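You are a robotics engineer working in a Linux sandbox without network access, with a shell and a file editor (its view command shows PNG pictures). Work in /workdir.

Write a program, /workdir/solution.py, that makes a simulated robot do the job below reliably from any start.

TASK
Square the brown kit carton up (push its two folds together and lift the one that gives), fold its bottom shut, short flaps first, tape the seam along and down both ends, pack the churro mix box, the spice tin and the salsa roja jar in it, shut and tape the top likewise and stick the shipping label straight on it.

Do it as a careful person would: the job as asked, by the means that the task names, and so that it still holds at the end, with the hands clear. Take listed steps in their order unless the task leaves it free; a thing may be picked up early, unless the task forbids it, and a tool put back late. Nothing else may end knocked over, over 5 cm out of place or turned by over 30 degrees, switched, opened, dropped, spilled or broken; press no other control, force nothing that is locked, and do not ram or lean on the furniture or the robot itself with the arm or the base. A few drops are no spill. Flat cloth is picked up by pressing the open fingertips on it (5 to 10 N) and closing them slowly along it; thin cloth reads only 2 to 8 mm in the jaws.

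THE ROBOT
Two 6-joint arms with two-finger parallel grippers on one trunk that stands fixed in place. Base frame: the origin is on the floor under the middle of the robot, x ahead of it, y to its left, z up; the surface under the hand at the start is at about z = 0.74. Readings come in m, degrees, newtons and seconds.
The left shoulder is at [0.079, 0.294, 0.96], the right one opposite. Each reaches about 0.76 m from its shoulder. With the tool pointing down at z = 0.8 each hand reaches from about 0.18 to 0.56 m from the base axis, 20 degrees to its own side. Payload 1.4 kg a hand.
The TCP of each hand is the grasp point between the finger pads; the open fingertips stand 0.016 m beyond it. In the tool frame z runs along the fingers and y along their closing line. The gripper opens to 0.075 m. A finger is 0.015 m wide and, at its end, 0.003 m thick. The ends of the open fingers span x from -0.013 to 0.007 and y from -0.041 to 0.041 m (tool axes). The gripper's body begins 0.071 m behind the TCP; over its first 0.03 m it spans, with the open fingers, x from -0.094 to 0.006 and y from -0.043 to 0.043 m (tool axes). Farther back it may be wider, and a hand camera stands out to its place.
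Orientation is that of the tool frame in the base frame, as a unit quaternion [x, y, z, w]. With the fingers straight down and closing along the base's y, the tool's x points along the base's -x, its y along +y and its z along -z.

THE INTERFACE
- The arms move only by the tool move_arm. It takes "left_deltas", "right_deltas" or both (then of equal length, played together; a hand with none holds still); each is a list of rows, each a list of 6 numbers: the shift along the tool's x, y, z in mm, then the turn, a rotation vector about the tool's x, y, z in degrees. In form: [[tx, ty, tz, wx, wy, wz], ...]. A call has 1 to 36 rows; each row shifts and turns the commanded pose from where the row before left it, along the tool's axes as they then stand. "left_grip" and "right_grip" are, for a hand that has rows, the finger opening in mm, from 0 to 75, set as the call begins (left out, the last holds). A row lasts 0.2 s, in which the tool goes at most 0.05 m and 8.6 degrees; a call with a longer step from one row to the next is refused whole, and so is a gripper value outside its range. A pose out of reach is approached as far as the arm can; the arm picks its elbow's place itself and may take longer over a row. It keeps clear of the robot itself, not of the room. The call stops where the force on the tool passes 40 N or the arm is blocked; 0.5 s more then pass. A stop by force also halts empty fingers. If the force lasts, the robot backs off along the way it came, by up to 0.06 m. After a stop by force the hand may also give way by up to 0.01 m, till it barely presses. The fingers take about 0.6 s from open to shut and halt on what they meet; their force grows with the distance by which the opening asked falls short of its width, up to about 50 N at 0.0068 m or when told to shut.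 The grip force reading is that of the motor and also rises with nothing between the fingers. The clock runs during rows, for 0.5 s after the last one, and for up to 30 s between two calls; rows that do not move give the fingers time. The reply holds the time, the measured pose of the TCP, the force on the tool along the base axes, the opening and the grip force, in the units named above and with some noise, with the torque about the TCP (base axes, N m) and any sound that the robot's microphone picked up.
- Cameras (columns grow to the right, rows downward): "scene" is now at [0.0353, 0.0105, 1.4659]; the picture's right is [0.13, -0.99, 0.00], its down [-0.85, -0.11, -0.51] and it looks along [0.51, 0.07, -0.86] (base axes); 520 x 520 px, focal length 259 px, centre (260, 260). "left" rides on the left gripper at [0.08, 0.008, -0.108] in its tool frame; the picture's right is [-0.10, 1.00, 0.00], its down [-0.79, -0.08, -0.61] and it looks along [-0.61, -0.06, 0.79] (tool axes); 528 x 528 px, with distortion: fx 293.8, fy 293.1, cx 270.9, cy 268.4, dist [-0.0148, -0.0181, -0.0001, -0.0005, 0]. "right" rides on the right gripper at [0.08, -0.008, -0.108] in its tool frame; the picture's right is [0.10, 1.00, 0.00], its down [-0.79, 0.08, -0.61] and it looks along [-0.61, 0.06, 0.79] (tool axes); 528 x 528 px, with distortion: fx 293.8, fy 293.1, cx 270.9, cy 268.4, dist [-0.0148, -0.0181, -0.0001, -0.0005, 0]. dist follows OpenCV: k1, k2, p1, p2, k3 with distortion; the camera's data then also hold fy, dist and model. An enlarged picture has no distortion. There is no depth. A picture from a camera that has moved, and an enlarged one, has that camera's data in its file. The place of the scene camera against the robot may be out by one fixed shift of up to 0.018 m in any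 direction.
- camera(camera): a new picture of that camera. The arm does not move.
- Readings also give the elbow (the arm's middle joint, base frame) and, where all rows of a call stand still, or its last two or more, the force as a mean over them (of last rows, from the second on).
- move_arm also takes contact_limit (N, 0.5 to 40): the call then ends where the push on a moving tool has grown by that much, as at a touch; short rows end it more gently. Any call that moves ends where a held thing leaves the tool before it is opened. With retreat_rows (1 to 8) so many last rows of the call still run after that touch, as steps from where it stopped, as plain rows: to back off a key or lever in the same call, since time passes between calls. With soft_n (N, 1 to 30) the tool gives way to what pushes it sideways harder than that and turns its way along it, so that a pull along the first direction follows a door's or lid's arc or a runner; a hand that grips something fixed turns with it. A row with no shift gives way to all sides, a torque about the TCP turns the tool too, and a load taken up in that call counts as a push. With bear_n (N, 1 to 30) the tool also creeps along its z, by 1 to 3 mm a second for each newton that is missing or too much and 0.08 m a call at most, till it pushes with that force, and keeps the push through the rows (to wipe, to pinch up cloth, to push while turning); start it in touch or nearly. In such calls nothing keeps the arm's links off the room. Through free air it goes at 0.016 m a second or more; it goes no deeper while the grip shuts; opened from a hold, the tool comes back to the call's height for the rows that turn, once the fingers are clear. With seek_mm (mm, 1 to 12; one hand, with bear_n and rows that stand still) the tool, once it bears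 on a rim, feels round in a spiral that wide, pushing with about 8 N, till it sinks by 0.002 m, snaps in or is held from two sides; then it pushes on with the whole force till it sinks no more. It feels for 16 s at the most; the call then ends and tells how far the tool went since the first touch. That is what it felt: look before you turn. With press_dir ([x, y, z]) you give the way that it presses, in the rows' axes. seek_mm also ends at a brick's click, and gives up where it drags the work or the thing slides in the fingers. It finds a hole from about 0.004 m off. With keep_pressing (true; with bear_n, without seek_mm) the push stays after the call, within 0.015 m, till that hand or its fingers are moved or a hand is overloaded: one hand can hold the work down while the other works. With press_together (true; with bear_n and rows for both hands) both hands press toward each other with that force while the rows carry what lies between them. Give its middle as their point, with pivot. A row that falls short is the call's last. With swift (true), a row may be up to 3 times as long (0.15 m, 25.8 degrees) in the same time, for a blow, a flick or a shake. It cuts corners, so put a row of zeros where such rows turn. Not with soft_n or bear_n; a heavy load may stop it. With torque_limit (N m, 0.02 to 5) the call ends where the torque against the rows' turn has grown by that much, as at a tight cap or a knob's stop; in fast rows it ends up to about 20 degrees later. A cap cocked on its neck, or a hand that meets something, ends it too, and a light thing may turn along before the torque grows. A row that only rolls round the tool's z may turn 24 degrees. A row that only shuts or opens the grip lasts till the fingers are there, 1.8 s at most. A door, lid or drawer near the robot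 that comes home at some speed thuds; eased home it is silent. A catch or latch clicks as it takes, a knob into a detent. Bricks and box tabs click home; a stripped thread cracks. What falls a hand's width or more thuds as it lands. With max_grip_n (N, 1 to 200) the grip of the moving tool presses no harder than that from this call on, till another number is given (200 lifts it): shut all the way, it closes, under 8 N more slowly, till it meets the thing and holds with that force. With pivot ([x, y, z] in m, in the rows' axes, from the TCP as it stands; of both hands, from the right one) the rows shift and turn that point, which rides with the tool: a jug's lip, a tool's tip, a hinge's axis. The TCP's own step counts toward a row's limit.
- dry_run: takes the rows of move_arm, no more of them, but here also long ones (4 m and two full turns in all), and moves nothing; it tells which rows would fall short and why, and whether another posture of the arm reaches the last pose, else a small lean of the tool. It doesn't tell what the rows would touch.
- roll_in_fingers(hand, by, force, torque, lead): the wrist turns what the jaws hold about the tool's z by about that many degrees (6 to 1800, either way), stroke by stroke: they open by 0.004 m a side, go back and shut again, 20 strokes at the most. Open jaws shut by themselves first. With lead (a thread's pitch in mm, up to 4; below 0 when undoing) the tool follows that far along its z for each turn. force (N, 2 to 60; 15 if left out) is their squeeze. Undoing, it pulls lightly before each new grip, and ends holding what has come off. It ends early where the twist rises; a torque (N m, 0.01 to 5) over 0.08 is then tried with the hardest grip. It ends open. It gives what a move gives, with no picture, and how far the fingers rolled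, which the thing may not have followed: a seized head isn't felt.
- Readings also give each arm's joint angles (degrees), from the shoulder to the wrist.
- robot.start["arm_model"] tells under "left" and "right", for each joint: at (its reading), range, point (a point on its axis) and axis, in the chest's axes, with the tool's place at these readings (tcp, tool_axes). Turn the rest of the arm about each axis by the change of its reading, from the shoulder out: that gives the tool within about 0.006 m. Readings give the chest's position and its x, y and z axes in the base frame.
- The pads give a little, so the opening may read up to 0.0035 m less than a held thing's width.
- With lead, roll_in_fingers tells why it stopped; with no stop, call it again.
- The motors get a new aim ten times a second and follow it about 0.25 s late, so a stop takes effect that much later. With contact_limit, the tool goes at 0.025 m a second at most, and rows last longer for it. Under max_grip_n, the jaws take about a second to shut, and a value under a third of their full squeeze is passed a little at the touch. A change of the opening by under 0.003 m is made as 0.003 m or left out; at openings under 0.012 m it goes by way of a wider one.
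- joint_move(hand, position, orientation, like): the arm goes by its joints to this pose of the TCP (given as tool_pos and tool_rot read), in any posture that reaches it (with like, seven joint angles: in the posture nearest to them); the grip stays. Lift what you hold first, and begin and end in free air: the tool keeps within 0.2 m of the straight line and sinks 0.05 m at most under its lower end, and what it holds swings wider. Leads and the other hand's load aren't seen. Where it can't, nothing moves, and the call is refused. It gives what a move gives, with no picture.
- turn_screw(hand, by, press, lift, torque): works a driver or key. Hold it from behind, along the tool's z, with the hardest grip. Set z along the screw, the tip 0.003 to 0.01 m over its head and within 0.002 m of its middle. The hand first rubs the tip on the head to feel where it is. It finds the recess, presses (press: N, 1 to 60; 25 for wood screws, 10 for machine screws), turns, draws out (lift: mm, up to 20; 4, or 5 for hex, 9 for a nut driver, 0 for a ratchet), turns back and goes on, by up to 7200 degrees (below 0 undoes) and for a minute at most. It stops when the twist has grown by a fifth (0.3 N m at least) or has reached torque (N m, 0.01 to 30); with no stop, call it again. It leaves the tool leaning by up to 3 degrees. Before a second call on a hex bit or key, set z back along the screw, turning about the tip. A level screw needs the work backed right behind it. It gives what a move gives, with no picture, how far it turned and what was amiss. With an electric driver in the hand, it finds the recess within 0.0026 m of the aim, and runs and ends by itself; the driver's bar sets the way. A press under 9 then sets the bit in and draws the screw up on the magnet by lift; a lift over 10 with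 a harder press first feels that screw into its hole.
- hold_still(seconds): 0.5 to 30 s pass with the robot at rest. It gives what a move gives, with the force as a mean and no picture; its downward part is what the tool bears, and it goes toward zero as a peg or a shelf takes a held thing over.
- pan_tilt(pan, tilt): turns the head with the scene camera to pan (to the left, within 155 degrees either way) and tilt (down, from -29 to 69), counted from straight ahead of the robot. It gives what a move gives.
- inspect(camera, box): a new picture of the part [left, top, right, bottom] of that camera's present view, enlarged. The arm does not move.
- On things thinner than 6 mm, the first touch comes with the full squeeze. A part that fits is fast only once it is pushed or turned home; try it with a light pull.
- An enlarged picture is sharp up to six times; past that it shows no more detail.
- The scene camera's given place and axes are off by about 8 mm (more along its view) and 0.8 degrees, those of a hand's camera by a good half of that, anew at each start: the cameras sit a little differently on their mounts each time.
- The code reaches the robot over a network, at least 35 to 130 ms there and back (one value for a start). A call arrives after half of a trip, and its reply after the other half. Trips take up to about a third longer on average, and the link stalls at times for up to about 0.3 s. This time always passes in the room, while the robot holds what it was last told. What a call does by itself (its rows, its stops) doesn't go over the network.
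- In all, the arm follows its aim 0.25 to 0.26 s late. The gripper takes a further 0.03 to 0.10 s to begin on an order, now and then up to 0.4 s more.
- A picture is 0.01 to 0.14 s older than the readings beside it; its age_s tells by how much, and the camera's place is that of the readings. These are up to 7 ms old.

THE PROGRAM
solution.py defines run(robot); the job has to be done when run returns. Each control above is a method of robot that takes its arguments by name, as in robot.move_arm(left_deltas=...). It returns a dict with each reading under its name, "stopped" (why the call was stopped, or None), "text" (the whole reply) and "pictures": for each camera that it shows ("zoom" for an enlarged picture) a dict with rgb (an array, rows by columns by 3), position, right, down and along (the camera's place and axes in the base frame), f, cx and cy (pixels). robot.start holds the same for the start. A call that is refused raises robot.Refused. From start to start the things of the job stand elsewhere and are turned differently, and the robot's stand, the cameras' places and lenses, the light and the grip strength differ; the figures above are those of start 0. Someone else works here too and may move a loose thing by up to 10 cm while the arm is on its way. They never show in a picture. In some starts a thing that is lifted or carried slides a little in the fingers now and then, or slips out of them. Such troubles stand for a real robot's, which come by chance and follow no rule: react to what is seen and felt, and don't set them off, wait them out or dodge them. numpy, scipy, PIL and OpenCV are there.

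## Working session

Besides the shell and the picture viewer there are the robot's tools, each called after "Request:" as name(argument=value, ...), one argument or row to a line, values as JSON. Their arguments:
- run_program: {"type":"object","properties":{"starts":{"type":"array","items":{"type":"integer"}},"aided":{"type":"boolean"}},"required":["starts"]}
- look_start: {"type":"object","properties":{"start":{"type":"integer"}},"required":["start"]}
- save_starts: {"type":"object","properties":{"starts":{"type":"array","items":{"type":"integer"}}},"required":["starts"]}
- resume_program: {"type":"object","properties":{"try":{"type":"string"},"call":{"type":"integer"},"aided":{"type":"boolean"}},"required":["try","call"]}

Start 0 reads:
clock: 0.0
left_tool_pos: [0.3349, 0.2051, 0.987]
left_tool_rot: [0.0, 1.0, 0.0, -0.008]
left_contact_force: [0.5, 1.0, -1.1]
left_moment: [-0.01, 0.03, -0.04]
left_gripper_width: 0.075
left_grasp_force: 0.1
left_joint angles: [16.4, 14.0, 0.0, 87.3, 79.5, 89.7, 16.4]
left_elbow: [0.1411, 0.276, 1.216]
right_tool_pos: [0.3248, -0.0766, 0.9548]
right_tool_rot: [-0.001, 1.0, -0.003, 0.0]
right_contact_force: [0.5, -0.1, 0.2]
right_moment: [0.04, -0.04, 0.01]
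right_gripper_width: 0.075
right_grasp_force: 0.1
right_joint angles: [36.0, 24.6, 0.0, 80.3, 75.3, 90.2, 35.9]
right_elbow: [0.1649, -0.2241, 1.1999]
chest position: [0.0001, 0.0001, 0.9599]
chest axes: [[1.0, -0.0002, 0.0], [0.0002, 1.0, 0.0], [0.0, 0.0, 1.0]]
head pan, tilt: [7.3, 59.3]
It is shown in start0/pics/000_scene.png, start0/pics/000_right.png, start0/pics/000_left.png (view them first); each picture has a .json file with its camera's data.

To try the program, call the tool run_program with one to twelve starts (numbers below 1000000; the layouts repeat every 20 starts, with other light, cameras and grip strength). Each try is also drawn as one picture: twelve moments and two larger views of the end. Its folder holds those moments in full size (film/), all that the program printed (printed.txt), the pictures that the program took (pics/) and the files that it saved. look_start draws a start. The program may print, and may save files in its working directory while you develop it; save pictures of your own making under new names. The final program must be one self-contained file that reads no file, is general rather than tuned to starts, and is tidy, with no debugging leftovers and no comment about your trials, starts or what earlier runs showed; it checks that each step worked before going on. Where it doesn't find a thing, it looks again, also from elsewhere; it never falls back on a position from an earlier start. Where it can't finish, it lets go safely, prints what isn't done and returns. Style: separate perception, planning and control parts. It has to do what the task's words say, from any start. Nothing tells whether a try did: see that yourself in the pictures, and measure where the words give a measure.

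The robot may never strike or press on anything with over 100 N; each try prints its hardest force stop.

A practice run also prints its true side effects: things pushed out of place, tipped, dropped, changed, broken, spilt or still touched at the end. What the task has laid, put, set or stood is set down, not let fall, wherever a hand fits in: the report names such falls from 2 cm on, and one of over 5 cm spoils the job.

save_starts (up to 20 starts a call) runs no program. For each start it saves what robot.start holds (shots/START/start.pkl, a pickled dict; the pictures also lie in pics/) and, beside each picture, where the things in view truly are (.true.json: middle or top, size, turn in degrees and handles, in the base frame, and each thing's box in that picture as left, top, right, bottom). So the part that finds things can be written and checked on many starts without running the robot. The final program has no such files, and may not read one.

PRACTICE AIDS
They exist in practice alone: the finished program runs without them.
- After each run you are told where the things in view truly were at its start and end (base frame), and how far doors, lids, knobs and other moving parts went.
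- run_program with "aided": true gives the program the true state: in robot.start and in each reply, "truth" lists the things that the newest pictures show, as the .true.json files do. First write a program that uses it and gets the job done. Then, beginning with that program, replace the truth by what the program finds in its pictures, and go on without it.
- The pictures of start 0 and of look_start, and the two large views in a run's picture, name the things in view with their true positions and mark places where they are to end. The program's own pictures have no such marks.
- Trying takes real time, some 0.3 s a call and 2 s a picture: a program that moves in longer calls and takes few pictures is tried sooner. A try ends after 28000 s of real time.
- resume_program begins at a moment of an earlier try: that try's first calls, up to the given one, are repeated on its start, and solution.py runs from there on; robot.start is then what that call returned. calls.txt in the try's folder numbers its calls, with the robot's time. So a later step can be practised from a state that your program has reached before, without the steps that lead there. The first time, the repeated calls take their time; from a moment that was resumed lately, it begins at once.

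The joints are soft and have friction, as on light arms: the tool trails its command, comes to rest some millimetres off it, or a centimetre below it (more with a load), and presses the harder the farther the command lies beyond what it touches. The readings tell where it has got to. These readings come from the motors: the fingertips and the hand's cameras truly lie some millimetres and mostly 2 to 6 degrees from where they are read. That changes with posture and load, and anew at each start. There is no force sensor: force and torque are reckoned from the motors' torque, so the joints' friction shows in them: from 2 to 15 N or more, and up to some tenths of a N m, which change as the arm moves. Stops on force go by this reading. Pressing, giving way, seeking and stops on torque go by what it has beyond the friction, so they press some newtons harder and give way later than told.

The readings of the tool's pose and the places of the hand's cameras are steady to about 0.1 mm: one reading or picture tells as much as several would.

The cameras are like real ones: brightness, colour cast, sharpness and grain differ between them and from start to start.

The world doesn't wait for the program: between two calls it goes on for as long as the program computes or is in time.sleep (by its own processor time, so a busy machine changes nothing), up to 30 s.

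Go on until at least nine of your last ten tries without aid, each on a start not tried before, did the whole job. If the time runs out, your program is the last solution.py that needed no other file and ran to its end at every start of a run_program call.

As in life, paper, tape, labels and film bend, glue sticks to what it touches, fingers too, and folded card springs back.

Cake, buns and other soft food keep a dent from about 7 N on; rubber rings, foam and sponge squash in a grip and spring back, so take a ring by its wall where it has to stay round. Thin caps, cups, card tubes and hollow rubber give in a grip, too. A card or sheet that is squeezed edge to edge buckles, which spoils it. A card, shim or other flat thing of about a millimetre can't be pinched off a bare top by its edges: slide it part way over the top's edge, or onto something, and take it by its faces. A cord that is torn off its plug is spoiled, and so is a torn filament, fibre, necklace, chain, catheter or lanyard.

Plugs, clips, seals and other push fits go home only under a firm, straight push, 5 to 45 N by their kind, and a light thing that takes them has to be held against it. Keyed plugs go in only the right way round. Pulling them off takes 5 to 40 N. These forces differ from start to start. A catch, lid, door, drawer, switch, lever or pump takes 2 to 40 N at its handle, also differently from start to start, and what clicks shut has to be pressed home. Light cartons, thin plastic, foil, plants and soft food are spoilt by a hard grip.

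```bash
cd /workdir; ls -laR . | head -50; nproc; free -g; python3 -V; python3 -c "import cv2, scipy, numpy; print(cv2.__version__, scipy.__version__, numpy.__version__)"
```

```text
.:
total 16
drwxr-xr-x  4 agent agent 4096 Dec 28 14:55 .
drwxr-xr-x 22 root  root  4096 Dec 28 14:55 ..
drwxr-xr-x  2 agent agent 4096 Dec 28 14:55 pics
drwxr-xr-x  3 agent agent 4096 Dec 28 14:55 start0

./pics:
total 8
drwxr-xr-x 2 agent agent 4096 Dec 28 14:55 .
drwxr-xr-x 4 agent agent 4096 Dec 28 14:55 ..

./start0:
total 12
drwxr-xr-x 3 agent agent 4096 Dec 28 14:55 .
drwxr-xr-x 4 agent agent 4096 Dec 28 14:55 ..
drwxr-xr-x 2 agent agent 4096 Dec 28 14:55 pics

./start0/pics:
total 1096
drwxr-xr-x 2 agent agent   4096 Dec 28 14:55 .
drwxr-xr-x 3 agent agent   4096 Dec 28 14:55 ..
-rw-r--r-- 1 agent agent    281 Jan  1  1970 000_left.json
-rw-r--r-- 1 agent agent 332171 Jan  1  1970 000_left.png
-rw-r--r-- 1 agent agent    280 Jan  1  1970 000_right.json
-rw-r--r-- 1 agent agent 367118 Jan  1  1970 000_right.png
-rw-r--r-- 1 agent agent    195 Jan  1  1970 000_scene.json
-rw-r--r-- 1 agent agent 397006 Jan  1  1970 000_scene.png
2
               total        used        free      shared  buff/cache   available
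Mem:               3           0           3           0           0           3
Swap:              0           0           0
Python 3.13.15
4.12.0 1.16.1 2.3.5
```

View /workdir/start0/pics/000_scene.png

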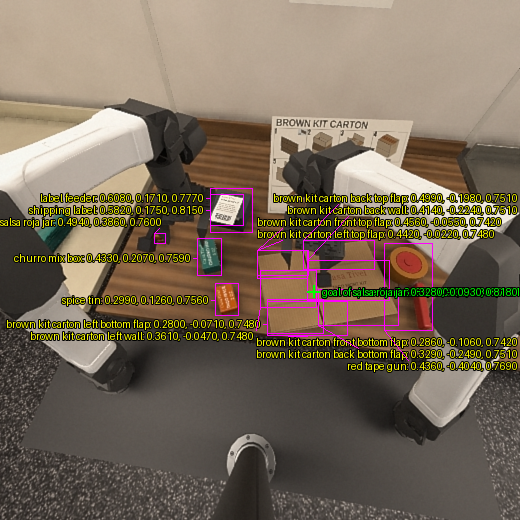

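View /workdir/start0/pics/000_right.png

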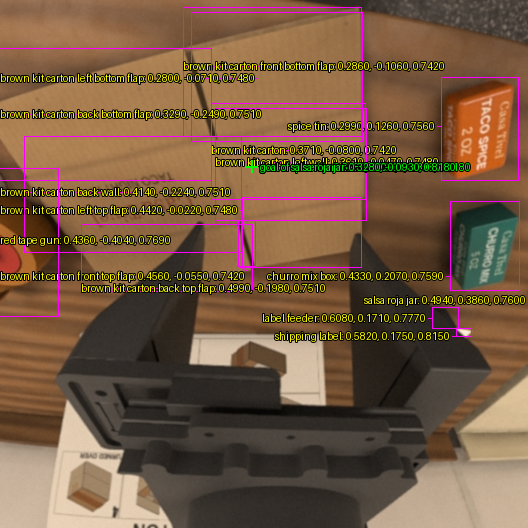

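View /workdir/start0/pics/000_left.png

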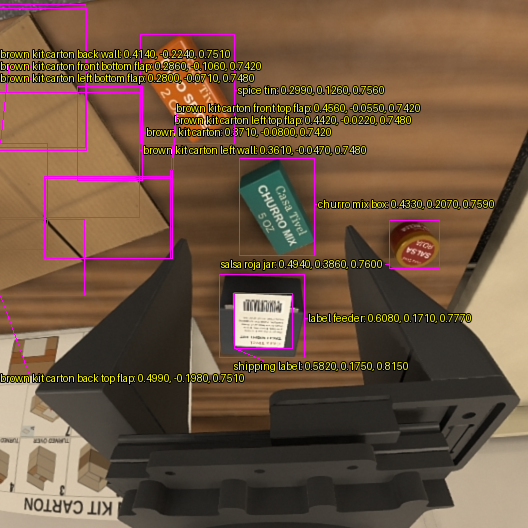

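Request:
save_starts(
  starts=[0,1,2,3,4,5,6,7,8,9,10,11,12,13,14,15,16,17,18,19],
)

```text
shots/0: start.pkl, pics/000_scene.true.json, pics/000_right.true.json, pics/000_left.true.json
shots/1: start.pkl, pics/000_scene.true.json, pics/000_right.true.json, pics/000_left.true.json
shots/2: start.pkl, pics/000_scene.true.json, pics/000_right.true.json, pics/000_left.true.json
shots/3: start.pkl, pics/000_scene.true.json, pics/000_right.true.json, pics/000_left.true.json
shots/4: start.pkl, pics/000_scene.true.json, pics/000_right.true.json, pics/000_left.true.json
shots/5: start.pkl, pics/000_scene.true.json, pics/000_right.true.json, pics/000_left.true.json
shots/6: start.pkl, pics/000_scene.true.json, pics/000_right.true.json, pics/000_left.true.json
shots/7: start.pkl, pics/000_scene.true.json, pics/000_right.true.json, pics/000_left.true.json
shots/8: start.pkl, pics/000_scene.true.json, pics/000_right.true.json, pics/000_left.true.json
shots/9: start.pkl, pics/000_scene.true.json, pics/000_right.true.json, pics/000_left.true.json
shots/10: start.pkl, pics/000_scene.true.json, pics/000_right.true.json, pics/000_left.true.json
shots/11: start.pkl, pics/000_scene.true.json, pics/000_right.true.json, pics/000_left.true.json
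shots/12: start.pkl, pics/000_scene.true.json, pics/000_right.true.json, pics/000_left.true.json
shots/13: start.pkl, pics/000_scene.true.json, pics/000_right.true.json, pics/000_left.true.json
shots/14: start.pkl, pics/000_scene.true.json, pics/000_right.true.json, pics/000_left.true.json
shots/15: start.pkl, pics/000_scene.true.json, pics/000_right.true.json, pics/000_left.true.json
shots/16: start.pkl, pics/000_scene.true.json, pics/000_right.true.json, pics/000_left.true.json
shots/17: start.pkl, pics/000_scene.true.json, pics/000_right.true.json, pics/000_left.true.json
shots/18: start.pkl, pics/000_scene.true.json, pics/000_right.true.json, pics/000_left.true.json
shots/19: start.pkl, pics/000_scene.true.json, pics/000_right.true.json, pics/000_left.true.json
```

```bash
cd /workdir; cat start0/pics/*.json; ls -R shots | head -40; for f in shots/0/pics/*.true.json; do echo $f; cat $f; echo; done
```

```text
{"position": [0.2566, 0.2131, 1.0952], "right": [0.0979, 0.9952, -0.0019], "down": [0.7961, -0.0771, 0.6003], "along": [0.5971, -0.0603, -0.7998], "f": 293.8, "cx": 270.9, "cy": 268.4, "fy": 293.1, "dist": [-0.0148, -0.0181, -0.0001, -0.0005, 0], "model": "radial", "age_s": 0.113}{"position": [0.2459, -0.0835, 1.0615], "right": [-0.099, 0.9951, -0.0048], "down": [0.7871, 0.0812, 0.6114], "along": [0.6088, 0.0568, -0.7912], "f": 293.8, "cx": 270.9, "cy": 268.4, "fy": 293.1, "dist": [-0.0148, -0.0181, -0.0001, -0.0005, 0], "model": "radial", "age_s": 0.103}{"position": [0.0353, 0.0105, 1.4659], "right": [0.1277, -0.9918, 0.0], "down": [-0.8532, -0.1098, -0.51], "along": [0.5058, 0.0651, -0.8602], "f": 258.8, "cx": 260.0, "cy": 260.0, "age_s": 0.13}shots:
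0
1
10
11
12
13
14
15
16
17
18
19
2
3
4
5
6
7
8
9

shots/0:
pics
start.pkl

shots/0/pics:
000_left.json
000_left.png
000_left.true.json
000_right.json
000_right.png
000_right.true.json
000_scene.json
000_scene.png
000_scene.true.json

shots/1:
pics
start.pkl
shots/0/pics/000_left.true.json
{"time_s": 0.0, "things": [{"name": "brown kit carton", "centre": [0.371, -0.08, 0.742], "size": [0.22, 0.101, 0.004], "yaw": -73.0, "tilt": 0, "foot_top_z": [0.74, 0.743], "box": [77, 86, 142, 180]}, {"name": "churro mix box", "centre": [0.433, 0.207, 0.759], "size": [0.105, 0.052, 0.038], "yaw": 23.0, "tilt": 0, "foot_top_z": [0.74, 0.778], "box": [239, 158, 314, 255]}, {"name": "brown kit carton inside", "top": [0.328, -0.093, 0.818], "size": [0.208, 0.138], "yaw": -73.0}, {"name": "spice tin", "centre": [0.299, 0.126, 0.756], "size": [0.08, 0.05, 0.032], "yaw": 25.0, "tilt": 0, "foot_top_z": [0.74, 0.772], "box": [140, 34, 234, 143]}, {"name": "salsa roja jar", "centre": [0.494, 0.386, 0.76], "size": [0.054, 0.054, 0.041], "yaw": -111.0, "tilt": 0, "foot_top_z": [0.74, 0.781], "box": [389, 220, 439, 268]}, {"name": "shipping label", "centre": [0.582, 0.175, 0.815], "size": [0.076, 0.114, 0.0], "yaw": -97.0, "tilt": 0, "foot_top_z": [0.814, 0.816], "box": [234, 293, 292, 348]}, {"name": "brown kit carton left bottom flap", "centre": [0.28, -0.071, 0.748], "handles": [[0.258, -0.103, 0.749]], "moves": "turns", "axis": [0.29, -0.96, 0.03], "pivot": [0.316, -0.06, 0.748], "now": 0.0, "shut_open": [90.0, 0.0], "box": [-24, 8, 86, 150]}, {"name": "brown kit carton left wall", "centre": [0.361, -0.047, 0.748], "moves": "turns", "axis": [-0.96, -0.29, 0.0], "pivot": [0.383, -0.118, 0.749], "now": 2.0, "shut_open": [90.0, 0.0], "box": [-20, 92, 139, 217]}, {"name": "brown kit carton front bottom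 flap", "centre": [0.286, -0.106, 0.742], "handles": [[0.247, -0.08, 0.742]], "moves": "turns", "axis": [-0.29, 0.96, 0.0], "pivot": [0.323, -0.095, 0.742], "now": 0.0, "shut_open": [90.0, 0.0], "box": [-24, 4, 85, 147]}, {"name": "brown kit carton left top flap", "centre": [0.442, -0.022, 0.748], "handles": [[0.471, -0.014, 0.748]], "moves": "turns", "axis": [-0.29, 0.96, -0.03], "pivot": [0.406, -0.033, 0.748], "now": 0.0, "shut_open": [90.0, 0.0], "box": [44, 176, 170, 258]}, {"name": "brown kit carton front top flap", "centre": [0.456, -0.055, 0.742], "handles": [[0.485, -0.046, 0.742]], "moves": "turns", "axis": [0.29, -0.96, 0.0], "pivot": [0.42, -0.066, 0.742], "now": 0.0, "shut_open": [90.0, 0.0], "box": [45, 178, 172, 258]}, {"name": "brown kit carton back wall", "centre": [0.414, -0.224, 0.751], "moves": "turns", "axis": [-0.96, -0.29, 0.0], "pivot": [0.446, -0.329, 0.749], "now": 178.0, "shut_open": [90.0, 0.0], "box": [-28, 143, 47, 249]}, {"name": "brown kit carton back bottom flap", "centre": [0.329, -0.249, 0.751], "handles": [[0.311, -0.292, 0.751]], "moves": "turns", "axis": [0.29, -0.96, 0.0], "pivot": [0.366, -0.238, 0.751], "now": 0.0, "shut_open": [90.0, 0.0]}, {"name": "brown kit carton back top flap", "centre": [0.499, -0.198, 0.751], "handles": [[0.528, -0.19, 0.751]], "moves": "turns", "axis": [-0.29, 0.96, 0.0], "pivot": [0.463, -0.209, 0.751], "now": 0.0, "shut_open": [90.0, 0.0], "box": [-27, 219, 84, 295]}, {"name": "label feeder", "centre": [0.608, 0.171, 0.777], "size": [0.12, 0.118, 0.075], "yaw": -97.0, "tilt": 0, "foot_top_z": [0.74, 0.815], "box": [219, 274, 304, 357]}, {"name": "red tape gun", "centre": [0.436, -0.404, 0.769], "size": [0.307, 0.125, 0.058], "yaw": 0.0, "tilt": 0, "foot_top_z": [0.74, 0.798], "handles": [[0.342, -0.42,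 0.769]]}]}
shots/0/pics/000_right.true.json
{"time_s": 0.0, "things": [{"name": "brown kit carton", "centre": [0.371, -0.08, 0.742], "size": [0.22, 0.101, 0.004], "yaw": -73.0, "tilt": 0, "foot_top_z": [0.74, 0.743], "box": [211, 103, 365, 199]}, {"name": "churro mix box", "centre": [0.433, 0.207, 0.759], "size": [0.105, 0.052, 0.038], "yaw": 23.0, "tilt": 0, "foot_top_z": [0.74, 0.778], "box": [450, 201, 519, 290]}, {"name": "brown kit carton inside", "top": [0.328, -0.093, 0.818], "size": [0.208, 0.138], "yaw": -73.0}, {"name": "spice tin", "centre": [0.299, 0.126, 0.756], "size": [0.08, 0.05, 0.032], "yaw": 25.0, "tilt": 0, "foot_top_z": [0.74, 0.772], "box": [441, 77, 518, 180]}, {"name": "salsa roja jar", "centre": [0.494, 0.386, 0.76], "size": [0.054, 0.054, 0.041], "yaw": -111.0, "tilt": 0, "foot_top_z": [0.74, 0.781], "box": [540, 271, 568, 314]}, {"name": "shipping label", "centre": [0.582, 0.175, 0.815], "size": [0.076, 0.114, 0.0], "yaw": -97.0, "tilt": 0, "foot_top_z": [0.814, 0.816], "box": [456, 328, 471, 336]}, {"name": "brown kit carton left bottom flap", "centre": [0.28, -0.071, 0.748], "handles": [[0.258, -0.103, 0.749]], "moves": "turns", "axis": [0.29, -0.96, 0.03], "pivot": [0.316, -0.06, 0.748], "now": 0.0, "shut_open": [90.0, 0.0], "box": [191, 12, 362, 141]}, {"name": "brown kit carton left wall", "centre": [0.361, -0.047, 0.748], "moves": "turns", "axis": [-0.96, -0.29, 0.0], "pivot": [0.383, -0.118, 0.749], "now": 2.0, "shut_open": [90.0, 0.0], "box": [215, 108, 366, 220]}, {"name": "brown kit carton front bottom flap", "centre": [0.286, -0.106, 0.742], "handles": [[0.247, -0.08, 0.742]], "moves": "turns", "axis": [-0.29, 0.96, 0.0], "pivot": [0.323, -0.095, 0.742], "now": 0.0, "shut_open": [90.0, 0.0], "box": [183, 7, 361, 136]}, {"name": "brown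 kit carton left top flap", "centre": [0.442, -0.022, 0.748], "handles": [[0.471, -0.014, 0.748]], "moves": "turns", "axis": [-0.29, 0.96, -0.03], "pivot": [0.406, -0.033, 0.748], "now": 0.0, "shut_open": [90.0, 0.0], "box": [242, 197, 361, 267]}, {"name": "brown kit carton front top flap", "centre": [0.456, -0.055, 0.742], "handles": [[0.485, -0.046, 0.742]], "moves": "turns", "axis": [0.29, -0.96, 0.0], "pivot": [0.42, -0.066, 0.742], "now": 0.0, "shut_open": [90.0, 0.0], "box": [238, 220, 255, 266]}, {"name": "brown kit carton back wall", "centre": [0.414, -0.224, 0.751], "moves": "turns", "axis": [-0.96, -0.29, 0.0], "pivot": [0.446, -0.329, 0.749], "now": 178.0, "shut_open": [90.0, 0.0], "box": [24, 136, 241, 252]}, {"name": "brown kit carton back bottom flap", "centre": [0.329, -0.249, 0.751], "handles": [[0.311, -0.292, 0.751]], "moves": "turns", "axis": [0.29, -0.96, 0.0], "pivot": [0.366, -0.238, 0.751], "now": 0.0, "shut_open": [90.0, 0.0], "box": [-24, 48, 211, 180]}, {"name": "brown kit carton back top flap", "centre": [0.499, -0.198, 0.751], "handles": [[0.528, -0.19, 0.751]], "moves": "turns", "axis": [-0.29, 0.96, 0.0], "pivot": [0.463, -0.209, 0.751], "now": 0.0, "shut_open": [90.0, 0.0], "box": [81, 224, 252, 291]}, {"name": "label feeder", "centre": [0.608, 0.171, 0.777], "size": [0.12, 0.118, 0.075], "yaw": -97.0, "tilt": 0, "foot_top_z": [0.74, 0.815], "box": [432, 307, 458, 328]}, {"name": "red tape gun", "centre": [0.436, -0.404, 0.769], "size": [0.307, 0.125, 0.058], "yaw": 0.0, "tilt": 0, "foot_top_z": [0.74, 0.798], "handles": [[0.342, -0.42, 0.769]], "box": [-27, 168, 58, 316]}]}
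shots/0/pics/000_scene.true.json
{"time_s": 0.0, "things": [{"name": "brown kit carton", "centre": [0.371, -0.08, 0.742], "size": [0.22, 0.101, 0.004], "yaw": -73.0, "tilt": 0, "foot_top_z": [0.74, 0.743]}, {"name": "churro mix box", "centre": [0.433, 0.207, 0.759], "size": [0.105, 0.052, 0.038], "yaw": 23.0, "tilt": 0, "foot_top_z": [0.74, 0.778], "box": [197, 238, 221, 275]}, {"name": "brown kit carton inside", "top": [0.328, -0.093, 0.818], "size": [0.208, 0.138], "yaw": -73.0}, {"name": "spice tin", "centre": [0.299, 0.126, 0.756], "size": [0.08, 0.05, 0.032], "yaw": 25.0, "tilt": 0, "foot_top_z": [0.74, 0.772], "box": [215, 283, 238, 315]}, {"name": "salsa roja jar", "centre": [0.494, 0.386, 0.76], "size": [0.054, 0.054, 0.041], "yaw": -111.0, "tilt": 0, "foot_top_z": [0.74, 0.781], "box": [154, 233, 165, 243]}, {"name": "shipping label", "centre": [0.582, 0.175, 0.815], "size": [0.076, 0.114, 0.0], "yaw": -97.0, "tilt": 0, "foot_top_z": [0.814, 0.816], "box": [210, 194, 243, 225]}, {"name": "brown kit carton left bottom flap", "centre": [0.28, -0.071, 0.748], "handles": [[0.258, -0.103, 0.749]], "moves": "turns", "axis": [0.29, -0.96, 0.03], "pivot": [0.316, -0.06, 0.748], "now": 0.0, "shut_open": [90.0, 0.0], "box": [267, 299, 323, 333]}, {"name": "brown kit carton left wall", "centre": [0.361, -0.047, 0.748], "moves": "turns", "axis": [-0.96, -0.29, 0.0], "pivot": [0.383, -0.118, 0.749], "now": 2.0, "shut_open": [90.0, 0.0], "box": [260, 270, 316, 307]}, {"name": "brown kit carton front bottom flap", "centre": [0.286, -0.106, 0.742], "handles": [[0.247, -0.08, 0.742]], "moves": "turns", "axis": [-0.29, 0.96, 0.0], "pivot": [0.323, -0.095, 0.742], "now": 0.0, "shut_open": [90.0, 0.0], "box": [267, 301, 347, 335]}, {"name": "brown kit carton left top flap", "centre":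 [0.442, -0.022, 0.748], "handles": [[0.471, -0.014, 0.748]], "moves": "turns", "axis": [-0.29, 0.96, -0.03], "pivot": [0.406, -0.033, 0.748], "now": 0.0, "shut_open": [90.0, 0.0], "box": [257, 250, 307, 278]}, {"name": "brown kit carton front top flap", "centre": [0.456, -0.055, 0.742], "handles": [[0.485, -0.046, 0.742]], "moves": "turns", "axis": [0.29, -0.96, 0.0], "pivot": [0.42, -0.066, 0.742], "now": 0.0, "shut_open": [90.0, 0.0], "box": [257, 250, 308, 275]}, {"name": "brown kit carton back wall", "centre": [0.414, -0.224, 0.751], "moves": "turns", "axis": [-0.96, -0.29, 0.0], "pivot": [0.446, -0.329, 0.749], "now": 178.0, "shut_open": [90.0, 0.0], "box": [307, 260, 389, 300]}, {"name": "brown kit carton back bottom flap", "centre": [0.329, -0.249, 0.751], "handles": [[0.311, -0.292, 0.751]], "moves": "turns", "axis": [0.29, -0.96, 0.0], "pivot": [0.366, -0.238, 0.751], "now": 0.0, "shut_open": [90.0, 0.0], "box": [318, 289, 398, 325]}, {"name": "brown kit carton back top flap", "centre": [0.499, -0.198, 0.751], "handles": [[0.528, -0.19, 0.751]], "moves": "turns", "axis": [-0.29, 0.96, 0.0], "pivot": [0.463, -0.209, 0.751], "now": 0.0, "shut_open": [90.0, 0.0], "box": [303, 240, 374, 269]}, {"name": "label feeder", "centre": [0.608, 0.171, 0.777], "size": [0.12, 0.118, 0.075], "yaw": -97.0, "tilt": 0, "foot_top_z": [0.74, 0.815], "box": [210, 188, 252, 232]}, {"name": "red tape gun", "centre": [0.436, -0.404, 0.769], "size": [0.307, 0.125, 0.058], "yaw": 0.0, "tilt": 0, "foot_top_z": [0.74, 0.798], "handles": [[0.342, -0.42, 0.769]], "box": [384, 243, 432, 330]}]}
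```

```bash
cd /workdir; cat > t0.py <<'E'
import pickle, json
s=pickle.load(open('shots/0/start.pkl','rb'))
for k,v in s.items():
    if k=='pictures':
        for c,p in v.items(): print(c,{a:(b if a!='rgb' else b.shape) for a,b in p.items()})
    else: print(k,':',v)
for i in range(20):
    th={}
    for c in ['scene','left','right']:
        for t in json.load(open(f'shots/{i}/pics/000_{c}.true.json'))['things']: th[t['name']]=t
    print('---',i)
    for n,t in th.items():
        if 'flap' in n or 'wall' in n: continue
        print('  ',n,t.get('centre',t.get('top')),t['size'],t['yaw'],t.get('handles',''))
E
python3 t0.py
```

```text
stopped : None
text : clock: 0.0
left_tool_pos: [0.3349, 0.2051, 0.987]
left_tool_rot: [0.0, 1.0, 0.0, -0.008]
left_contact_force: [0.5, 1.0, -1.1]
left_moment: [-0.01, 0.03, -0.04]
left_gripper_width: 0.075
left_grasp_force: 0.1
left_joint angles: [16.4, 14.0, 0.0, 87.3, 79.5, 89.7, 16.4]
left_elbow: [0.1411, 0.276, 1.216]
right_tool_pos: [0.3248, -0.0766, 0.9548]
right_tool_rot: [-0.001, 1.0, -0.003, 0.0]
right_contact_force: [0.5, -0.1, 0.2]
right_moment: [0.04, -0.04, 0.01]
right_gripper_width: 0.075
right_grasp_force: 0.1
right_joint angles: [36.0, 24.6, 0.0, 80.3, 75.3, 90.2, 35.9]
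right_elbow: [0.1649, -0.2241, 1.1999]
chest position: [0.0001, 0.0001, 0.9599]
chest axes: [[1.0, -0.0002, 0.0], [0.0002, 1.0, 0.0], [0.0, 0.0, 1.0]]
head pan, tilt: [7.3, 59.3]
clock : 0.0
left_tool_pos : [0.3349, 0.2051, 0.987]
left_tool_rot : [0.0, 1.0, 0.0, -0.008]
left_contact_force : [0.5, 1.0, -1.1]
left_moment : [-0.01, 0.03, -0.04]
left_gripper_width : 0.075
left_grasp_force : 0.1
left_joint angles : [16.4, 14.0, 0.0, 87.3, 79.5, 89.7, 16.4]
left_elbow : [0.1411, 0.276, 1.216]
right_tool_pos : [0.3248, -0.0766, 0.9548]
right_tool_rot : [-0.001, 1.0, -0.003, 0.0]
right_contact_force : [0.5, -0.1, 0.2]
right_moment : [0.04, -0.04, 0.01]
right_gripper_width : 0.075
right_grasp_force : 0.1
right_joint angles : [36.0, 24.6, 0.0, 80.3, 75.3, 90.2, 35.9]
right_elbow : [0.1649, -0.2241, 1.1999]
chest position : [0.0001, 0.0001, 0.9599]
chest axes : [[1.0, -0.0002, 0.0], [0.0002, 1.0, 0.0], [0.0, 0.0, 1.0]]
head pan, tilt : [7.3, 59.3]
scene {'position': array([0.0353, 0.0105, 1.4659]), 'right': array([ 0.1277, -0.9918,  0.    ]), 'down': array([-0.8532, -0.1098, -0.51  ]), 'along': array([ 0.5058,  0.0651, -0.8602]), 'f': 258.8, 'cx': 260.0, 'cy': 260.0, 'age_s': 0.13, 'rgb': (520, 520, 3)}
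right {'position': array([ 0.2459, -0.0835,  1.0615]), 'right': array([-0.099 ,  0.9951, -0.0048]), 'down': array([0.7871, 0.0812, 0.6114]), 'along': array([ 0.6088,  0.0568, -0.7912]), 'f': 293.8, 'cx': 270.9, 'cy': 268.4, 'fy': 293.1, 'dist': array([-0.0148, -0.0181, -0.0001, -0.0005,  0.    ]), 'model': 'radial', 'age_s': 0.103, 'rgb': (528, 528, 3)}
left {'position': array([0.2566, 0.2131, 1.0952]), 'right': array([ 0.0979,  0.9952, -0.0019]), 'down': array([ 0.7961, -0.0771,  0.6003]), 'along': array([ 0.5971, -0.0603, -0.7998]), 'f': 293.8, 'cx': 270.9, 'cy': 268.4, 'fy': 293.1, 'dist': array([-0.0148, -0.0181, -0.0001, -0.0005,  0.    ]), 'model': 'radial', 'age_s': 0.113, 'rgb': (528, 528, 3)}
arm_model : {'left': {'at': [16.4, 14.03, 0.0, 87.35, 79.46, 89.71, 16.41], 'range': [[-148.0, 173.0], [-88.0, 118.0], [0.0, 0.0], [2.0, 175.0], [-88.0, 88.0], [2.0, 178.0], [-118.0, 118.0]], 'point': [[0.06, 0.3, -0.0409], [0.0792, 0.2943, 0.0], [0.0792, 0.2943, 0.0], [0.1406, 0.2763, 0.2561], [0.3823, 0.2051, 0.2666], [0.4192, 0.1943, 0.1921], [0.3807, 0.2054, 0.1573]], 'axis': [[0.0, 0.0, -1.0], [0.2824, 0.9593, 0.0], [0.0, 0.0, 0.0], [0.2824, 0.9593, 0.0], [0.2824, 0.9593, 0.0], [0.9592, -0.2824, -0.0146], [0.0154, 0.0007, 0.9999]], 'slides': [False, False, False, False, False, False, False], 'tcp': [0.3347, 0.2053, 0.027], 'tool_axes': [[-0.9999, -0.0002, 0.0154], [-0.0002, 1.0, -0.0006], [-0.0154, -0.0007, -0.9999]]}, 'right': {'at': [35.99, 24.59, 0.0, 80.3, 75.3, 90.18, 35.88], 'range': [[-148.0, 173.0], [-88.0, 118.0], [0.0, 0.0], [2.0, 175.0], [-88.0, 88.0], [2.0, 178.0], [-118.0, 118.0]], 'point': [[0.06, -0.3, -0.0409], [0.0762, -0.2882, 0.0], [0.0762, -0.2882, 0.0], [0.1651, -0.2237, 0.2401], [0.3691, -0.0755, 0.2351], [0.4009, -0.0524, 0.1609], [0.3689, -0.0758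, 0.1258]], 'axis': [[0.0, 0.0, 1.0], [-0.5876, 0.8092, 0.0], [0.0, 0.0, 0.0], [-0.5876, 0.8092, 0.0], [-0.5876, 0.8092, 0.0], [-0.8092, -0.5876, 0.0034], [-0.0008, -0.0046, -1.0]], 'slides': [False, False, False, False, False, False, False], 'tcp': [0.3248, -0.0765, -0.0052], 'tool_axes': [[-1.0, -0.0018, 0.0008], [-0.0018, 1.0, -0.0046], [-0.0008, -0.0046, -1.0]]}}
--- 0
   brown kit carton [0.371, -0.08, 0.742] [0.22, 0.101, 0.004] -73.0 
   churro mix box [0.433, 0.207, 0.759] [0.105, 0.052, 0.038] 23.0 
   brown kit carton inside [0.328, -0.093, 0.818] [0.208, 0.138] -73.0 
   spice tin [0.299, 0.126, 0.756] [0.08, 0.05, 0.032] 25.0 
   salsa roja jar [0.494, 0.386, 0.76] [0.054, 0.054, 0.041] -111.0 
   shipping label [0.582, 0.175, 0.815] [0.076, 0.114, 0.0] -97.0 
   label feeder [0.608, 0.171, 0.777] [0.12, 0.118, 0.075] -97.0 
   red tape gun [0.436, -0.404, 0.769] [0.307, 0.125, 0.058] 0.0 [[0.342, -0.42, 0.769]]
--- 1
   brown kit carton [0.501, -0.141, 0.742] [0.22, 0.101, 0.004] -88.0 
   churro mix box [0.502, 0.069, 0.759] [0.105, 0.052, 0.038] 76.0 
   brown kit carton inside [0.456, -0.143, 0.818] [0.208, 0.138] -88.0 
   spice tin [0.408, 0.051, 0.756] [0.08, 0.05, 0.032] -102.0 
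   salsa roja jar [0.453, 0.182, 0.76] [0.054, 0.054, 0.041] 157.0 
   shipping label [0.615, 0.09, 0.815] [0.076, 0.114, 0.0] -77.0 
   folded teal t-shirt [0.528, 0.695, 0.771] [0.189, 0.229, 0.021] -89.0 
--- 2
   brown kit carton [0.5, -0.18, 0.742] [0.22, 0.101, 0.004] -90.0 
   churro mix box [0.492, 0.045, 0.759] [0.105, 0.052, 0.038] -94.0 
   brown kit carton inside [0.455, -0.18, 0.818] [0.208, 0.138] -90.0 
   spice tin [0.384, 0.017, 0.756] [0.08, 0.05, 0.032] -20.0 
   salsa roja jar [0.474, 0.177, 0.76] [0.054, 0.054, 0.041] 121.0 
   shipping label [0.615, 0.075, 0.815] [0.076, 0.114, 0.0] -90.0 
   folded teal t-shirt [0.516, 0.639, 0.75] [0.189, 0.229, 0.021] -91.0 
--- 3
   brown kit carton [0.384, -0.143, 0.742] [0.22, 0.101, 0.004] -61.0 
   churro mix box [0.39, 0.071, 0.759] [0.105, 0.052, 0.038] -128.0 
   brown kit carton inside [0.345, -0.165, 0.818] [0.208, 0.138] -61.0 
   spice tin [0.27, 0.038, 0.756] [0.08, 0.05, 0.032] 11.0 
   salsa roja jar [0.428, 0.231, 0.76] [0.054, 0.054, 0.041] -170.0 
   shipping label [0.536, 0.081, 0.815] [0.076, 0.114, 0.0] -70.0 
   label feeder [0.56, 0.09, 0.777] [0.12, 0.118, 0.075] -70.0 
--- 4
   brown kit carton [0.335, -0.075, 0.742] [0.22, 0.101, 0.004] -74.0 
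   churro mix box [0.459, 0.3, 0.759] [0.105, 0.052, 0.038] 69.0 
   brown kit carton inside [0.292, -0.087, 0.818] [0.208, 0.138] -74.0 
   spice tin [0.391, 0.173, 0.756] [0.08, 0.05, 0.032] -23.0 
   salsa roja jar [0.324, 0.335, 0.76] [0.054, 0.054, 0.041] -56.0 
   shipping label [0.581, 0.188, 0.815] [0.076, 0.114, 0.0] -97.0 
   folded teal t-shirt [0.428, 0.795, 0.771] [0.189, 0.229, 0.021] -89.0 
--- 5
   brown kit carton [0.519, -0.215, 0.742] [0.22, 0.101, 0.004] -65.0 
   churro mix box [0.548, 0.012, 0.759] [0.105, 0.052, 0.038] -87.0 
   brown kit carton inside [0.479, -0.234, 0.818] [0.208, 0.138] -65.0 
   spice tin [0.464, 0.018, 0.756] [0.08, 0.05, 0.032] 96.0 
   salsa roja jar [0.495, 0.112, 0.76] [0.054, 0.054, 0.041] -10.0 
   shipping label [0.707, 0.005, 0.815] [0.076, 0.114, 0.0] -63.0 
   folded teal t-shirt [0.566, 0.589, 0.75] [0.189, 0.229, 0.021] -91.0 
--- 6
   brown kit carton [0.505, -0.167, 0.742] [0.22, 0.101, 0.004] -98.0 
   churro mix box [0.557, 0.034, 0.759] [0.105, 0.052, 0.038] -47.0 
   brown kit carton inside [0.461, -0.16, 0.818] [0.208, 0.138] -98.0 
   spice tin [0.438, 0.047, 0.756] [0.08, 0.05, 0.032] -130.0 
   salsa roja jar [0.491, 0.171, 0.76] [0.054, 0.054, 0.041] 171.0 
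   shipping label [0.682, 0.081, 0.815] [0.076, 0.114, 0.0] -95.0 
   folded teal t-shirt [0.578, 0.645, 0.771] [0.189, 0.229, 0.021] -89.0 
--- 7
   brown kit carton [0.433, -0.083, 0.742] [0.22, 0.101, 0.004] -72.0 
   churro mix box [0.374, 0.121, 0.759] [0.105, 0.052, 0.038] -42.0 
   brown kit carton inside [0.391, -0.097, 0.818] [0.208, 0.138] -72.0 
   spice tin [0.496, 0.271, 0.756] [0.08, 0.05, 0.032] 59.0 
   salsa roja jar [0.507, 0.117, 0.76] [0.054, 0.054, 0.041] -73.0 
   shipping label [0.626, 0.145, 0.815] [0.076, 0.114, 0.0] -116.0 
   red tape gun [0.49, -0.447, 0.769] [0.307, 0.125, 0.058] 20.0 [[0.409, -0.496, 0.769]]
   label feeder [0.649, 0.134, 0.777] [0.12, 0.118, 0.075] -116.0 
--- 8
   churro mix box [0.463, -0.071, 0.759] [0.105, 0.052, 0.038] 16.0 
   brown kit carton inside [0.47, -0.25, 0.818] [0.208, 0.138] -91.0 
   spice tin [0.481, 0.07, 0.756] [0.08, 0.05, 0.032] -80.0 
   salsa roja jar [0.322, -0.052, 0.76] [0.054, 0.054, 0.041] 94.0 
   shipping label [0.595, -0.052, 0.815] [0.076, 0.114, 0.0] -89.0 
   folded teal t-shirt [0.466, 0.539, 0.75] [0.189, 0.229, 0.021] -91.0 
--- 9
   brown kit carton [0.499, -0.206, 0.742] [0.22, 0.101, 0.004] -73.0 
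   churro mix box [0.515, 0.013, 0.759] [0.105, 0.052, 0.038] 36.0 
   brown kit carton inside [0.456, -0.219, 0.818] [0.208, 0.138] -73.0 
   spice tin [0.394, 0.043, 0.756] [0.08, 0.05, 0.032] 78.0 
   salsa roja jar [0.426, 0.236, 0.76] [0.054, 0.054, 0.041] 0.0 
   shipping label [0.627, 0.05, 0.815] [0.076, 0.114, 0.0] -93.0 
   label feeder [0.653, 0.049, 0.777] [0.12, 0.118, 0.075] -93.0 
--- 10
   brown kit carton [0.32, -0.099, 0.742] [0.22, 0.101, 0.004] -77.0 
   churro mix box [0.384, 0.129, 0.759] [0.105, 0.052, 0.038] -108.0 
   brown kit carton inside [0.277, -0.11, 0.818] [0.208, 0.138] -77.0 
   spice tin [0.29, 0.168, 0.756] [0.08, 0.05, 0.032] 98.0 
   salsa roja jar [0.291, 0.302, 0.76] [0.054, 0.054, 0.041] -4.0 
   shipping label [0.503, 0.183, 0.815] [0.076, 0.114, 0.0] -124.0 
   label feeder [0.524, 0.169, 0.777] [0.12, 0.118, 0.075] -124.0 
--- 11
   churro mix box [0.493, 0.223, 0.759] [0.105, 0.052, 0.038] -29.0 
   brown kit carton inside [0.474, -0.186, 0.818] [0.208, 0.138] -106.0 
   spice tin [0.515, 0.047, 0.756] [0.08, 0.05, 0.032] -58.0 
   salsa roja jar [0.389, -0.048, 0.76] [0.054, 0.054, 0.041] -86.0 
   shipping label [0.648, 0.03, 0.815] [0.076, 0.114, 0.0] -74.0 
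   folded teal t-shirt [0.516, 0.589, 0.75] [0.189, 0.229, 0.021] -91.0 
--- 12
   brown kit carton [0.539, -0.244, 0.742] [0.22, 0.101, 0.004] -101.0 
   churro mix box [0.434, 0.19, 0.759] [0.105, 0.052, 0.038] 75.0 
   brown kit carton inside [0.495, -0.236, 0.818] [0.208, 0.138] -101.0 
   spice tin [0.4, 0.024, 0.756] [0.08, 0.05, 0.032] -73.0 
   salsa roja jar [0.496, -0.046, 0.76] [0.054, 0.054, 0.041] 109.0 
   shipping label [0.557, 0.145, 0.815] [0.076, 0.114, 0.0] -63.0 
   folded teal t-shirt [0.466, 0.639, 0.75] [0.189, 0.229, 0.021] -91.0 
   label feeder [0.58, 0.157, 0.777] [0.12, 0.118, 0.075] -63.0 
--- 13
   brown kit carton [0.428, -0.062, 0.742] [0.22, 0.101, 0.004] -79.0 
   churro mix box [0.413, 0.149, 0.759] [0.105, 0.052, 0.038] 168.0 
   brown kit carton inside [0.384, -0.071, 0.818] [0.208, 0.138] -79.0 
   spice tin [0.62, -0.015, 0.756] [0.08, 0.05, 0.032] -162.0 
   salsa roja jar [0.449, 0.26, 0.76] [0.054, 0.054, 0.041] -92.0 
   shipping label [0.623, 0.169, 0.815] [0.076, 0.114, 0.0] -91.0 
   label feeder [0.649, 0.168, 0.777] [0.12, 0.118, 0.075] -91.0 
--- 14
   brown kit carton [0.493, -0.214, 0.742] [0.22, 0.101, 0.004] -102.0 
   churro mix box [0.503, 0.04, 0.759] [0.105, 0.052, 0.038] -87.0 
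   brown kit carton inside [0.449, -0.204, 0.818] [0.208, 0.138] -102.0 
   spice tin [0.406, -0.012, 0.756] [0.08, 0.05, 0.032] 44.0 
   salsa roja jar [0.563, 0.156, 0.76] [0.054, 0.054, 0.041] 148.0 
   shipping label [0.645, 0.026, 0.815] [0.076, 0.114, 0.0] -86.0 
   folded teal t-shirt [0.516, 0.639, 0.75] [0.189, 0.229, 0.021] -91.0 
--- 15
   brown kit carton [0.521, -0.097, 0.742] [0.22, 0.101, 0.004] -78.0 
   churro mix box [0.412, 0.131, 0.759] [0.105, 0.052, 0.038] 161.0 
   brown kit carton inside [0.477, -0.105, 0.818] [0.208, 0.138] -78.0 
   spice tin [0.328, -0.004, 0.756] [0.08, 0.05, 0.032] 58.0 
   salsa roja jar [0.371, 0.331, 0.76] [0.054, 0.054, 0.041] -150.0 
   shipping label [0.504, 0.276, 0.815] [0.076, 0.114, 0.0] -87.0 
   label feeder [0.53, 0.277, 0.777] [0.12, 0.118, 0.075] -87.0 
--- 16
   brown kit carton [0.528, -0.083, 0.742] [0.22, 0.101, 0.004] -94.0 
   churro mix box [0.439, 0.095, 0.759] [0.105, 0.052, 0.038] 136.0 
   brown kit carton inside [0.483, -0.08, 0.818] [0.208, 0.138] -94.0 
   spice tin [0.568, 0.252, 0.756] [0.08, 0.05, 0.032] -12.0 
   salsa roja jar [0.424, 0.303, 0.76] [0.054, 0.054, 0.041] 141.0 
   shipping label [0.665, 0.175, 0.815] [0.076, 0.114, 0.0] -90.0 
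   folded teal t-shirt [0.576, 0.738, 0.791] [0.189, 0.229, 0.021] -90.0 
--- 17
   brown kit carton [0.5, -0.03, 0.742] [0.22, 0.101, 0.004] -90.0 
   churro mix box [0.505, 0.356, 0.759] [0.105, 0.052, 0.038] 114.0 
   brown kit carton inside [0.455, -0.03, 0.818] [0.208, 0.138] -90.0 
   spice tin [0.481, 0.23, 0.756] [0.08, 0.05, 0.032] 21.0 
   salsa roja jar [0.365, 0.351, 0.76] [0.054, 0.054, 0.041] 12.0 
   shipping label [0.615, 0.225, 0.815] [0.076, 0.114, 0.0] -90.0 
   label feeder [0.641, 0.225, 0.777] [0.12, 0.118, 0.075] -90.0 
--- 18
   churro mix box [0.471, 0.006, 0.759] [0.105, 0.052, 0.038] -125.0 
   brown kit carton inside [0.469, -0.237, 0.818] [0.208, 0.138] -89.0 
   spice tin [0.329, -0.042, 0.756] [0.08, 0.05, 0.032] -69.0 
   salsa roja jar [0.477, 0.128, 0.76] [0.054, 0.054, 0.041] 176.0 
   shipping label [0.619, 0.025, 0.815] [0.076, 0.114, 0.0] -70.0 
   folded teal t-shirt [0.466, 0.589, 0.75] [0.189, 0.229, 0.021] -91.0 
--- 19
   brown kit carton [0.433, -0.093, 0.742] [0.22, 0.101, 0.004] -79.0 
   churro mix box [0.362, 0.206, 0.759] [0.105, 0.052, 0.038] 82.0 
   brown kit carton inside [0.389, -0.102, 0.818] [0.208, 0.138] -79.0 
   spice tin [0.42, 0.36, 0.756] [0.08, 0.05, 0.032] -111.0 
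   salsa roja jar [0.578, 0.046, 0.76] [0.054, 0.054, 0.041] -90.0 
   shipping label [0.558, 0.185, 0.815] [0.076, 0.114, 0.0] -77.0 
   label feeder [0.584, 0.191, 0.777] [0.12, 0.118, 0.075] -77.0 
```

```bash
cd /workdir; cat > solution.py <<'E'
import numpy as np, pickle
from PIL import Image
def run(robot):
    print([m for m in dir(robot) if not m.startswith('_')])
    r=robot.joint_move(hand='right', position=[0.2,-0.55,1.0], orientation=[0,1,0,0]); print(r['text'])
    r=robot.joint_move(hand='left', position=[0.2,0.55,1.0], orientation=[0,1,0,0]); print(r['text'])
    r=robot.camera(camera='scene'); print(r['text']); print(r.keys())
    for box in [[265,105,415,255],[265,105,352,192],[335,105,422,192],[265,150,352,237],[335,150,422,237],[360,230,470,340],[190,170,277,257],[245,220,405,380],[130,190,290,350]]:
        r=robot.inspect(camera='scene', box=box); print(r['text']); print({a:(b if a!='rgb' else b.shape) for a,b in r['pictures']['zoom'].items()})
    print(r.get('truth'))
E
```

```text
(no output)
```

Request:
run_program(
  starts=[0],
  aided=true,
)

```text
start 0: the program ran to its end; ended at 4 s after 12 calls; force stops 0; side effects: none; picture: runs/002_start0/film.png
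truly, at the start (base frame, m): brown kit carton middle [0.371, -0.08, 0.742], turned -73.0 degrees; churro mix box middle [0.433, 0.207, 0.759], turned 23.0 degrees; brown kit carton inside top [0.328, -0.093, 0.818], turned -73.0 degrees; spice tin middle [0.299, 0.126, 0.756], turned 25.0 degrees; salsa roja jar middle [0.494, 0.386, 0.76], turned -111.0 degrees; shipping label middle [0.582, 0.175, 0.815], turned -97.0 degrees; brown kit carton left bottom flap middle [0.28, -0.071, 0.748], turned to 0.0 degrees (shut 90.0, open 0.0); brown kit carton left wall middle [0.361, -0.047, 0.748], turned to 2.0 degrees (shut 90.0, open 0.0); brown kit carton front bottom flap middle [0.286, -0.106, 0.742], turned to 0.0 degrees (shut 90.0, open 0.0); brown kit carton left top flap middle [0.442, -0.022, 0.748], turned to 0.0 degrees (shut 90.0, open 0.0); brown kit carton front top flap middle [0.456, -0.055, 0.742], turned to 0.0 degrees (shut 90.0, open 0.0); brown kit carton back wall middle [0.414, -0.224, 0.751], turned to 178.0 degrees (shut 90.0, open 0.0); brown kit carton back bottom flap middle [0.329, -0.249, 0.751], turned to 0.0 degrees (shut 90.0, open 0.0); brown kit carton back top flap middle [0.499, -0.198, 0.751], turned to 0.0 degrees (shut 90.0, open 0.0); label feeder middle [0.608, 0.171, 0.777], turned -97.0 degrees; red tape gun middle [0.436, -0.404, 0.769], turned 0.0 degrees
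truly, at the end (base frame, m): brown kit carton middle [0.371, -0.08, 0.742], turned -73.0 degrees; churro mix box middle [0.433, 0.207, 0.759], turned 23.0 degrees; brown kit carton inside top [0.328, -0.093, 0.818], turned -73.0 degrees; spice tin middle [0.299, 0.126, 0.756], turned 25.0 degrees; salsa roja jar middle [0.494, 0.386, 0.76], turned -111.0 degrees; shipping label middle [0.582, 0.175, 0.815], turned -97.0 degrees; folded teal t-shirt middle [0.426, 0.788, 0.791], turned -90.0 degrees; red tape gun middle [0.436, -0.404, 0.769], turned 0.0 degrees; folded teal t-shirt middle [0.428, 0.795, 0.771], turned -89.0 degrees; brown kit carton right bottom flap middle [0.343, -0.282, 0.744], turned to -0.0 degrees (shut 90.0, open 0.0); folded teal t-shirt middle [0.416, 0.789, 0.75], turned -91.0 degrees; brown kit carton back bottom flap middle [0.329, -0.249, 0.751], turned to 0.0 degrees (shut 90.0, open 0.0)
truly, parts that move: brown kit carton left bottom flap turns from 90 (shut) to 0 (open) degrees: 0 at the start, 0 to 0 on the way, 0 at the end; brown kit carton left wall turns from 90 (shut) to 0 (open) degrees: 2 at the start, 2 to 2 on the way, 2 at the end; brown kit carton front bottom flap turns from 90 (shut) to 0 (open) degrees: 0 at the start, 0 to 0 on the way, 0 at the end; brown kit carton left top flap turns from 90 (shut) to 0 (open) degrees: 0 at the start, 0 to 0 on the way, 0 at the end; brown kit carton front top flap turns from 90 (shut) to 0 (open) degrees: 0 at the start, 0 to 0 on the way, 0 at the end; brown kit carton back wall turns from 90 (shut) to 0 (open) degrees: 178 at the start, 178 to 178 on the way, 178 at the end; brown kit carton back bottom flap turns from 90 (shut) to 0 (open) degrees: 0 at the start, 0 to 0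 on the way, 0 at the end; brown kit carton back top flap turns from 90 (shut) to 0 (open) degrees: 0 at the start, 0 to 0 on the way, 0 at the end
rray([ 0.1279, -0.9918,  0.    ]), 'down': array([-0.8531, -0.11  , -0.51  ]), 'along': array([ 0.5058,  0.0652, -0.8602]), 'f': 1547.0, 'cx': 418.4, 'cy': 537.9, 'age_s': 0.118, 'rgb': (520, 520, 3)}
3.25 times; it has an f, cx and cy of its own
{'position': array([0.0353, 0.0105, 1.4659]), 'right': array([ 0.1279, -0.9918,  0.    ]), 'down': array([-0.8531, -0.11  , -0.51  ]), 'along': array([ 0.5058,  0.0652, -0.8602]), 'f': 841.2, 'cx': 48.8, 'cy': 130.0, 'age_s': 0.111, 'rgb': (520, 520, 3)}
3.25 times; it has an f, cx and cy of its own
{'position': array([0.0353, 0.0105, 1.4659]), 'right': array([ 0.1279, -0.9918,  0.    ]), 'down': array([-0.8531, -0.11  , -0.51  ]), 'along': array([ 0.5058,  0.0652, -0.8602]), 'f': 841.2, 'cx': 422.5, 'cy': 227.5, 'age_s': 0.104, 'rgb': (520, 520, 3)}
[{'name': 'brown kit carton', 'centre': [0.371, -0.08, 0.742], 'size': [0.22, 0.101, 0.004], 'yaw': -73.0, 'tilt': 0, 'foot_top_z': [0.74, 0.743]}, {'name': 'churro mix box', 'centre': [0.433, 0.207, 0.759], 'size': [0.105, 0.052, 0.038], 'yaw': 23.0, 'tilt': 0, 'foot_top_z': [0.74, 0.778]}, {'name': 'brown kit carton inside', 'top': [0.328, -0.093, 0.818], 'size': [0.208, 0.138], 'yaw': -73.0}, {'name': 'spice tin', 'centre': [0.299, 0.126, 0.756], 'size': [0.08, 0.05, 0.032], 'yaw': 25.0, 'tilt': 0, 'foot_top_z': [0.74, 0.772]}, {'name': 'salsa roja jar', 'centre': [0.494, 0.386, 0.76], 'size': [0.054, 0.054, 0.041], 'yaw': -111.0, 'tilt': 0, 'foot_top_z': [0.74, 0.781]}, {'name': 'shipping label', 'centre': [0.582, 0.175, 0.815], 'size': [0.076, 0.114, 0.0], 'yaw': -97.0, 'tilt': 0, 'foot_top_z': [0.814, 0.816]}, {'name': 'folded teal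 t-shirt', 'centre': [0.426, 0.788, 0.791], 'size': [0.189, 0.229, 0.021], 'yaw': -90.0, 'tilt': 0, 'foot_top_z': [0.779, 0.804]}, {'name': 'red tape gun', 'centre': [0.436, -0.404, 0.769], 'size': [0.307, 0.125, 0.058], 'yaw': 0.0, 'tilt': 0, 'foot_top_z': [0.74, 0.798], 'handles': [[0.342, -0.42, 0.769]]}, {'name': 'folded teal t-shirt', 'centre': [0.428, 0.795, 0.771], 'size': [0.189, 0.229, 0.021], 'yaw': -89.0, 'tilt': 0, 'foot_top_z': [0.758, 0.783]}, {'name': 'folded teal t-shirt', 'centre': [0.416, 0.789, 0.75], 'size': [0.189, 0.229, 0.021], 'yaw': -91.0, 'tilt': 0, 'foot_top_z': [0.74, 0.761]}, {'name': 'brown kit carton back bottom flap', 'centre': [0.329, -0.249, 0.751], 'handles': [[0.311, -0.292, 0.751]], 'moves': 'turns', 'axis': [0.29, -0.96, 0.0], 'pivot': [0.366, -0.238, 0.751], 'now': 0.0, 'shut_open': [90.0, 0.0]}]
```

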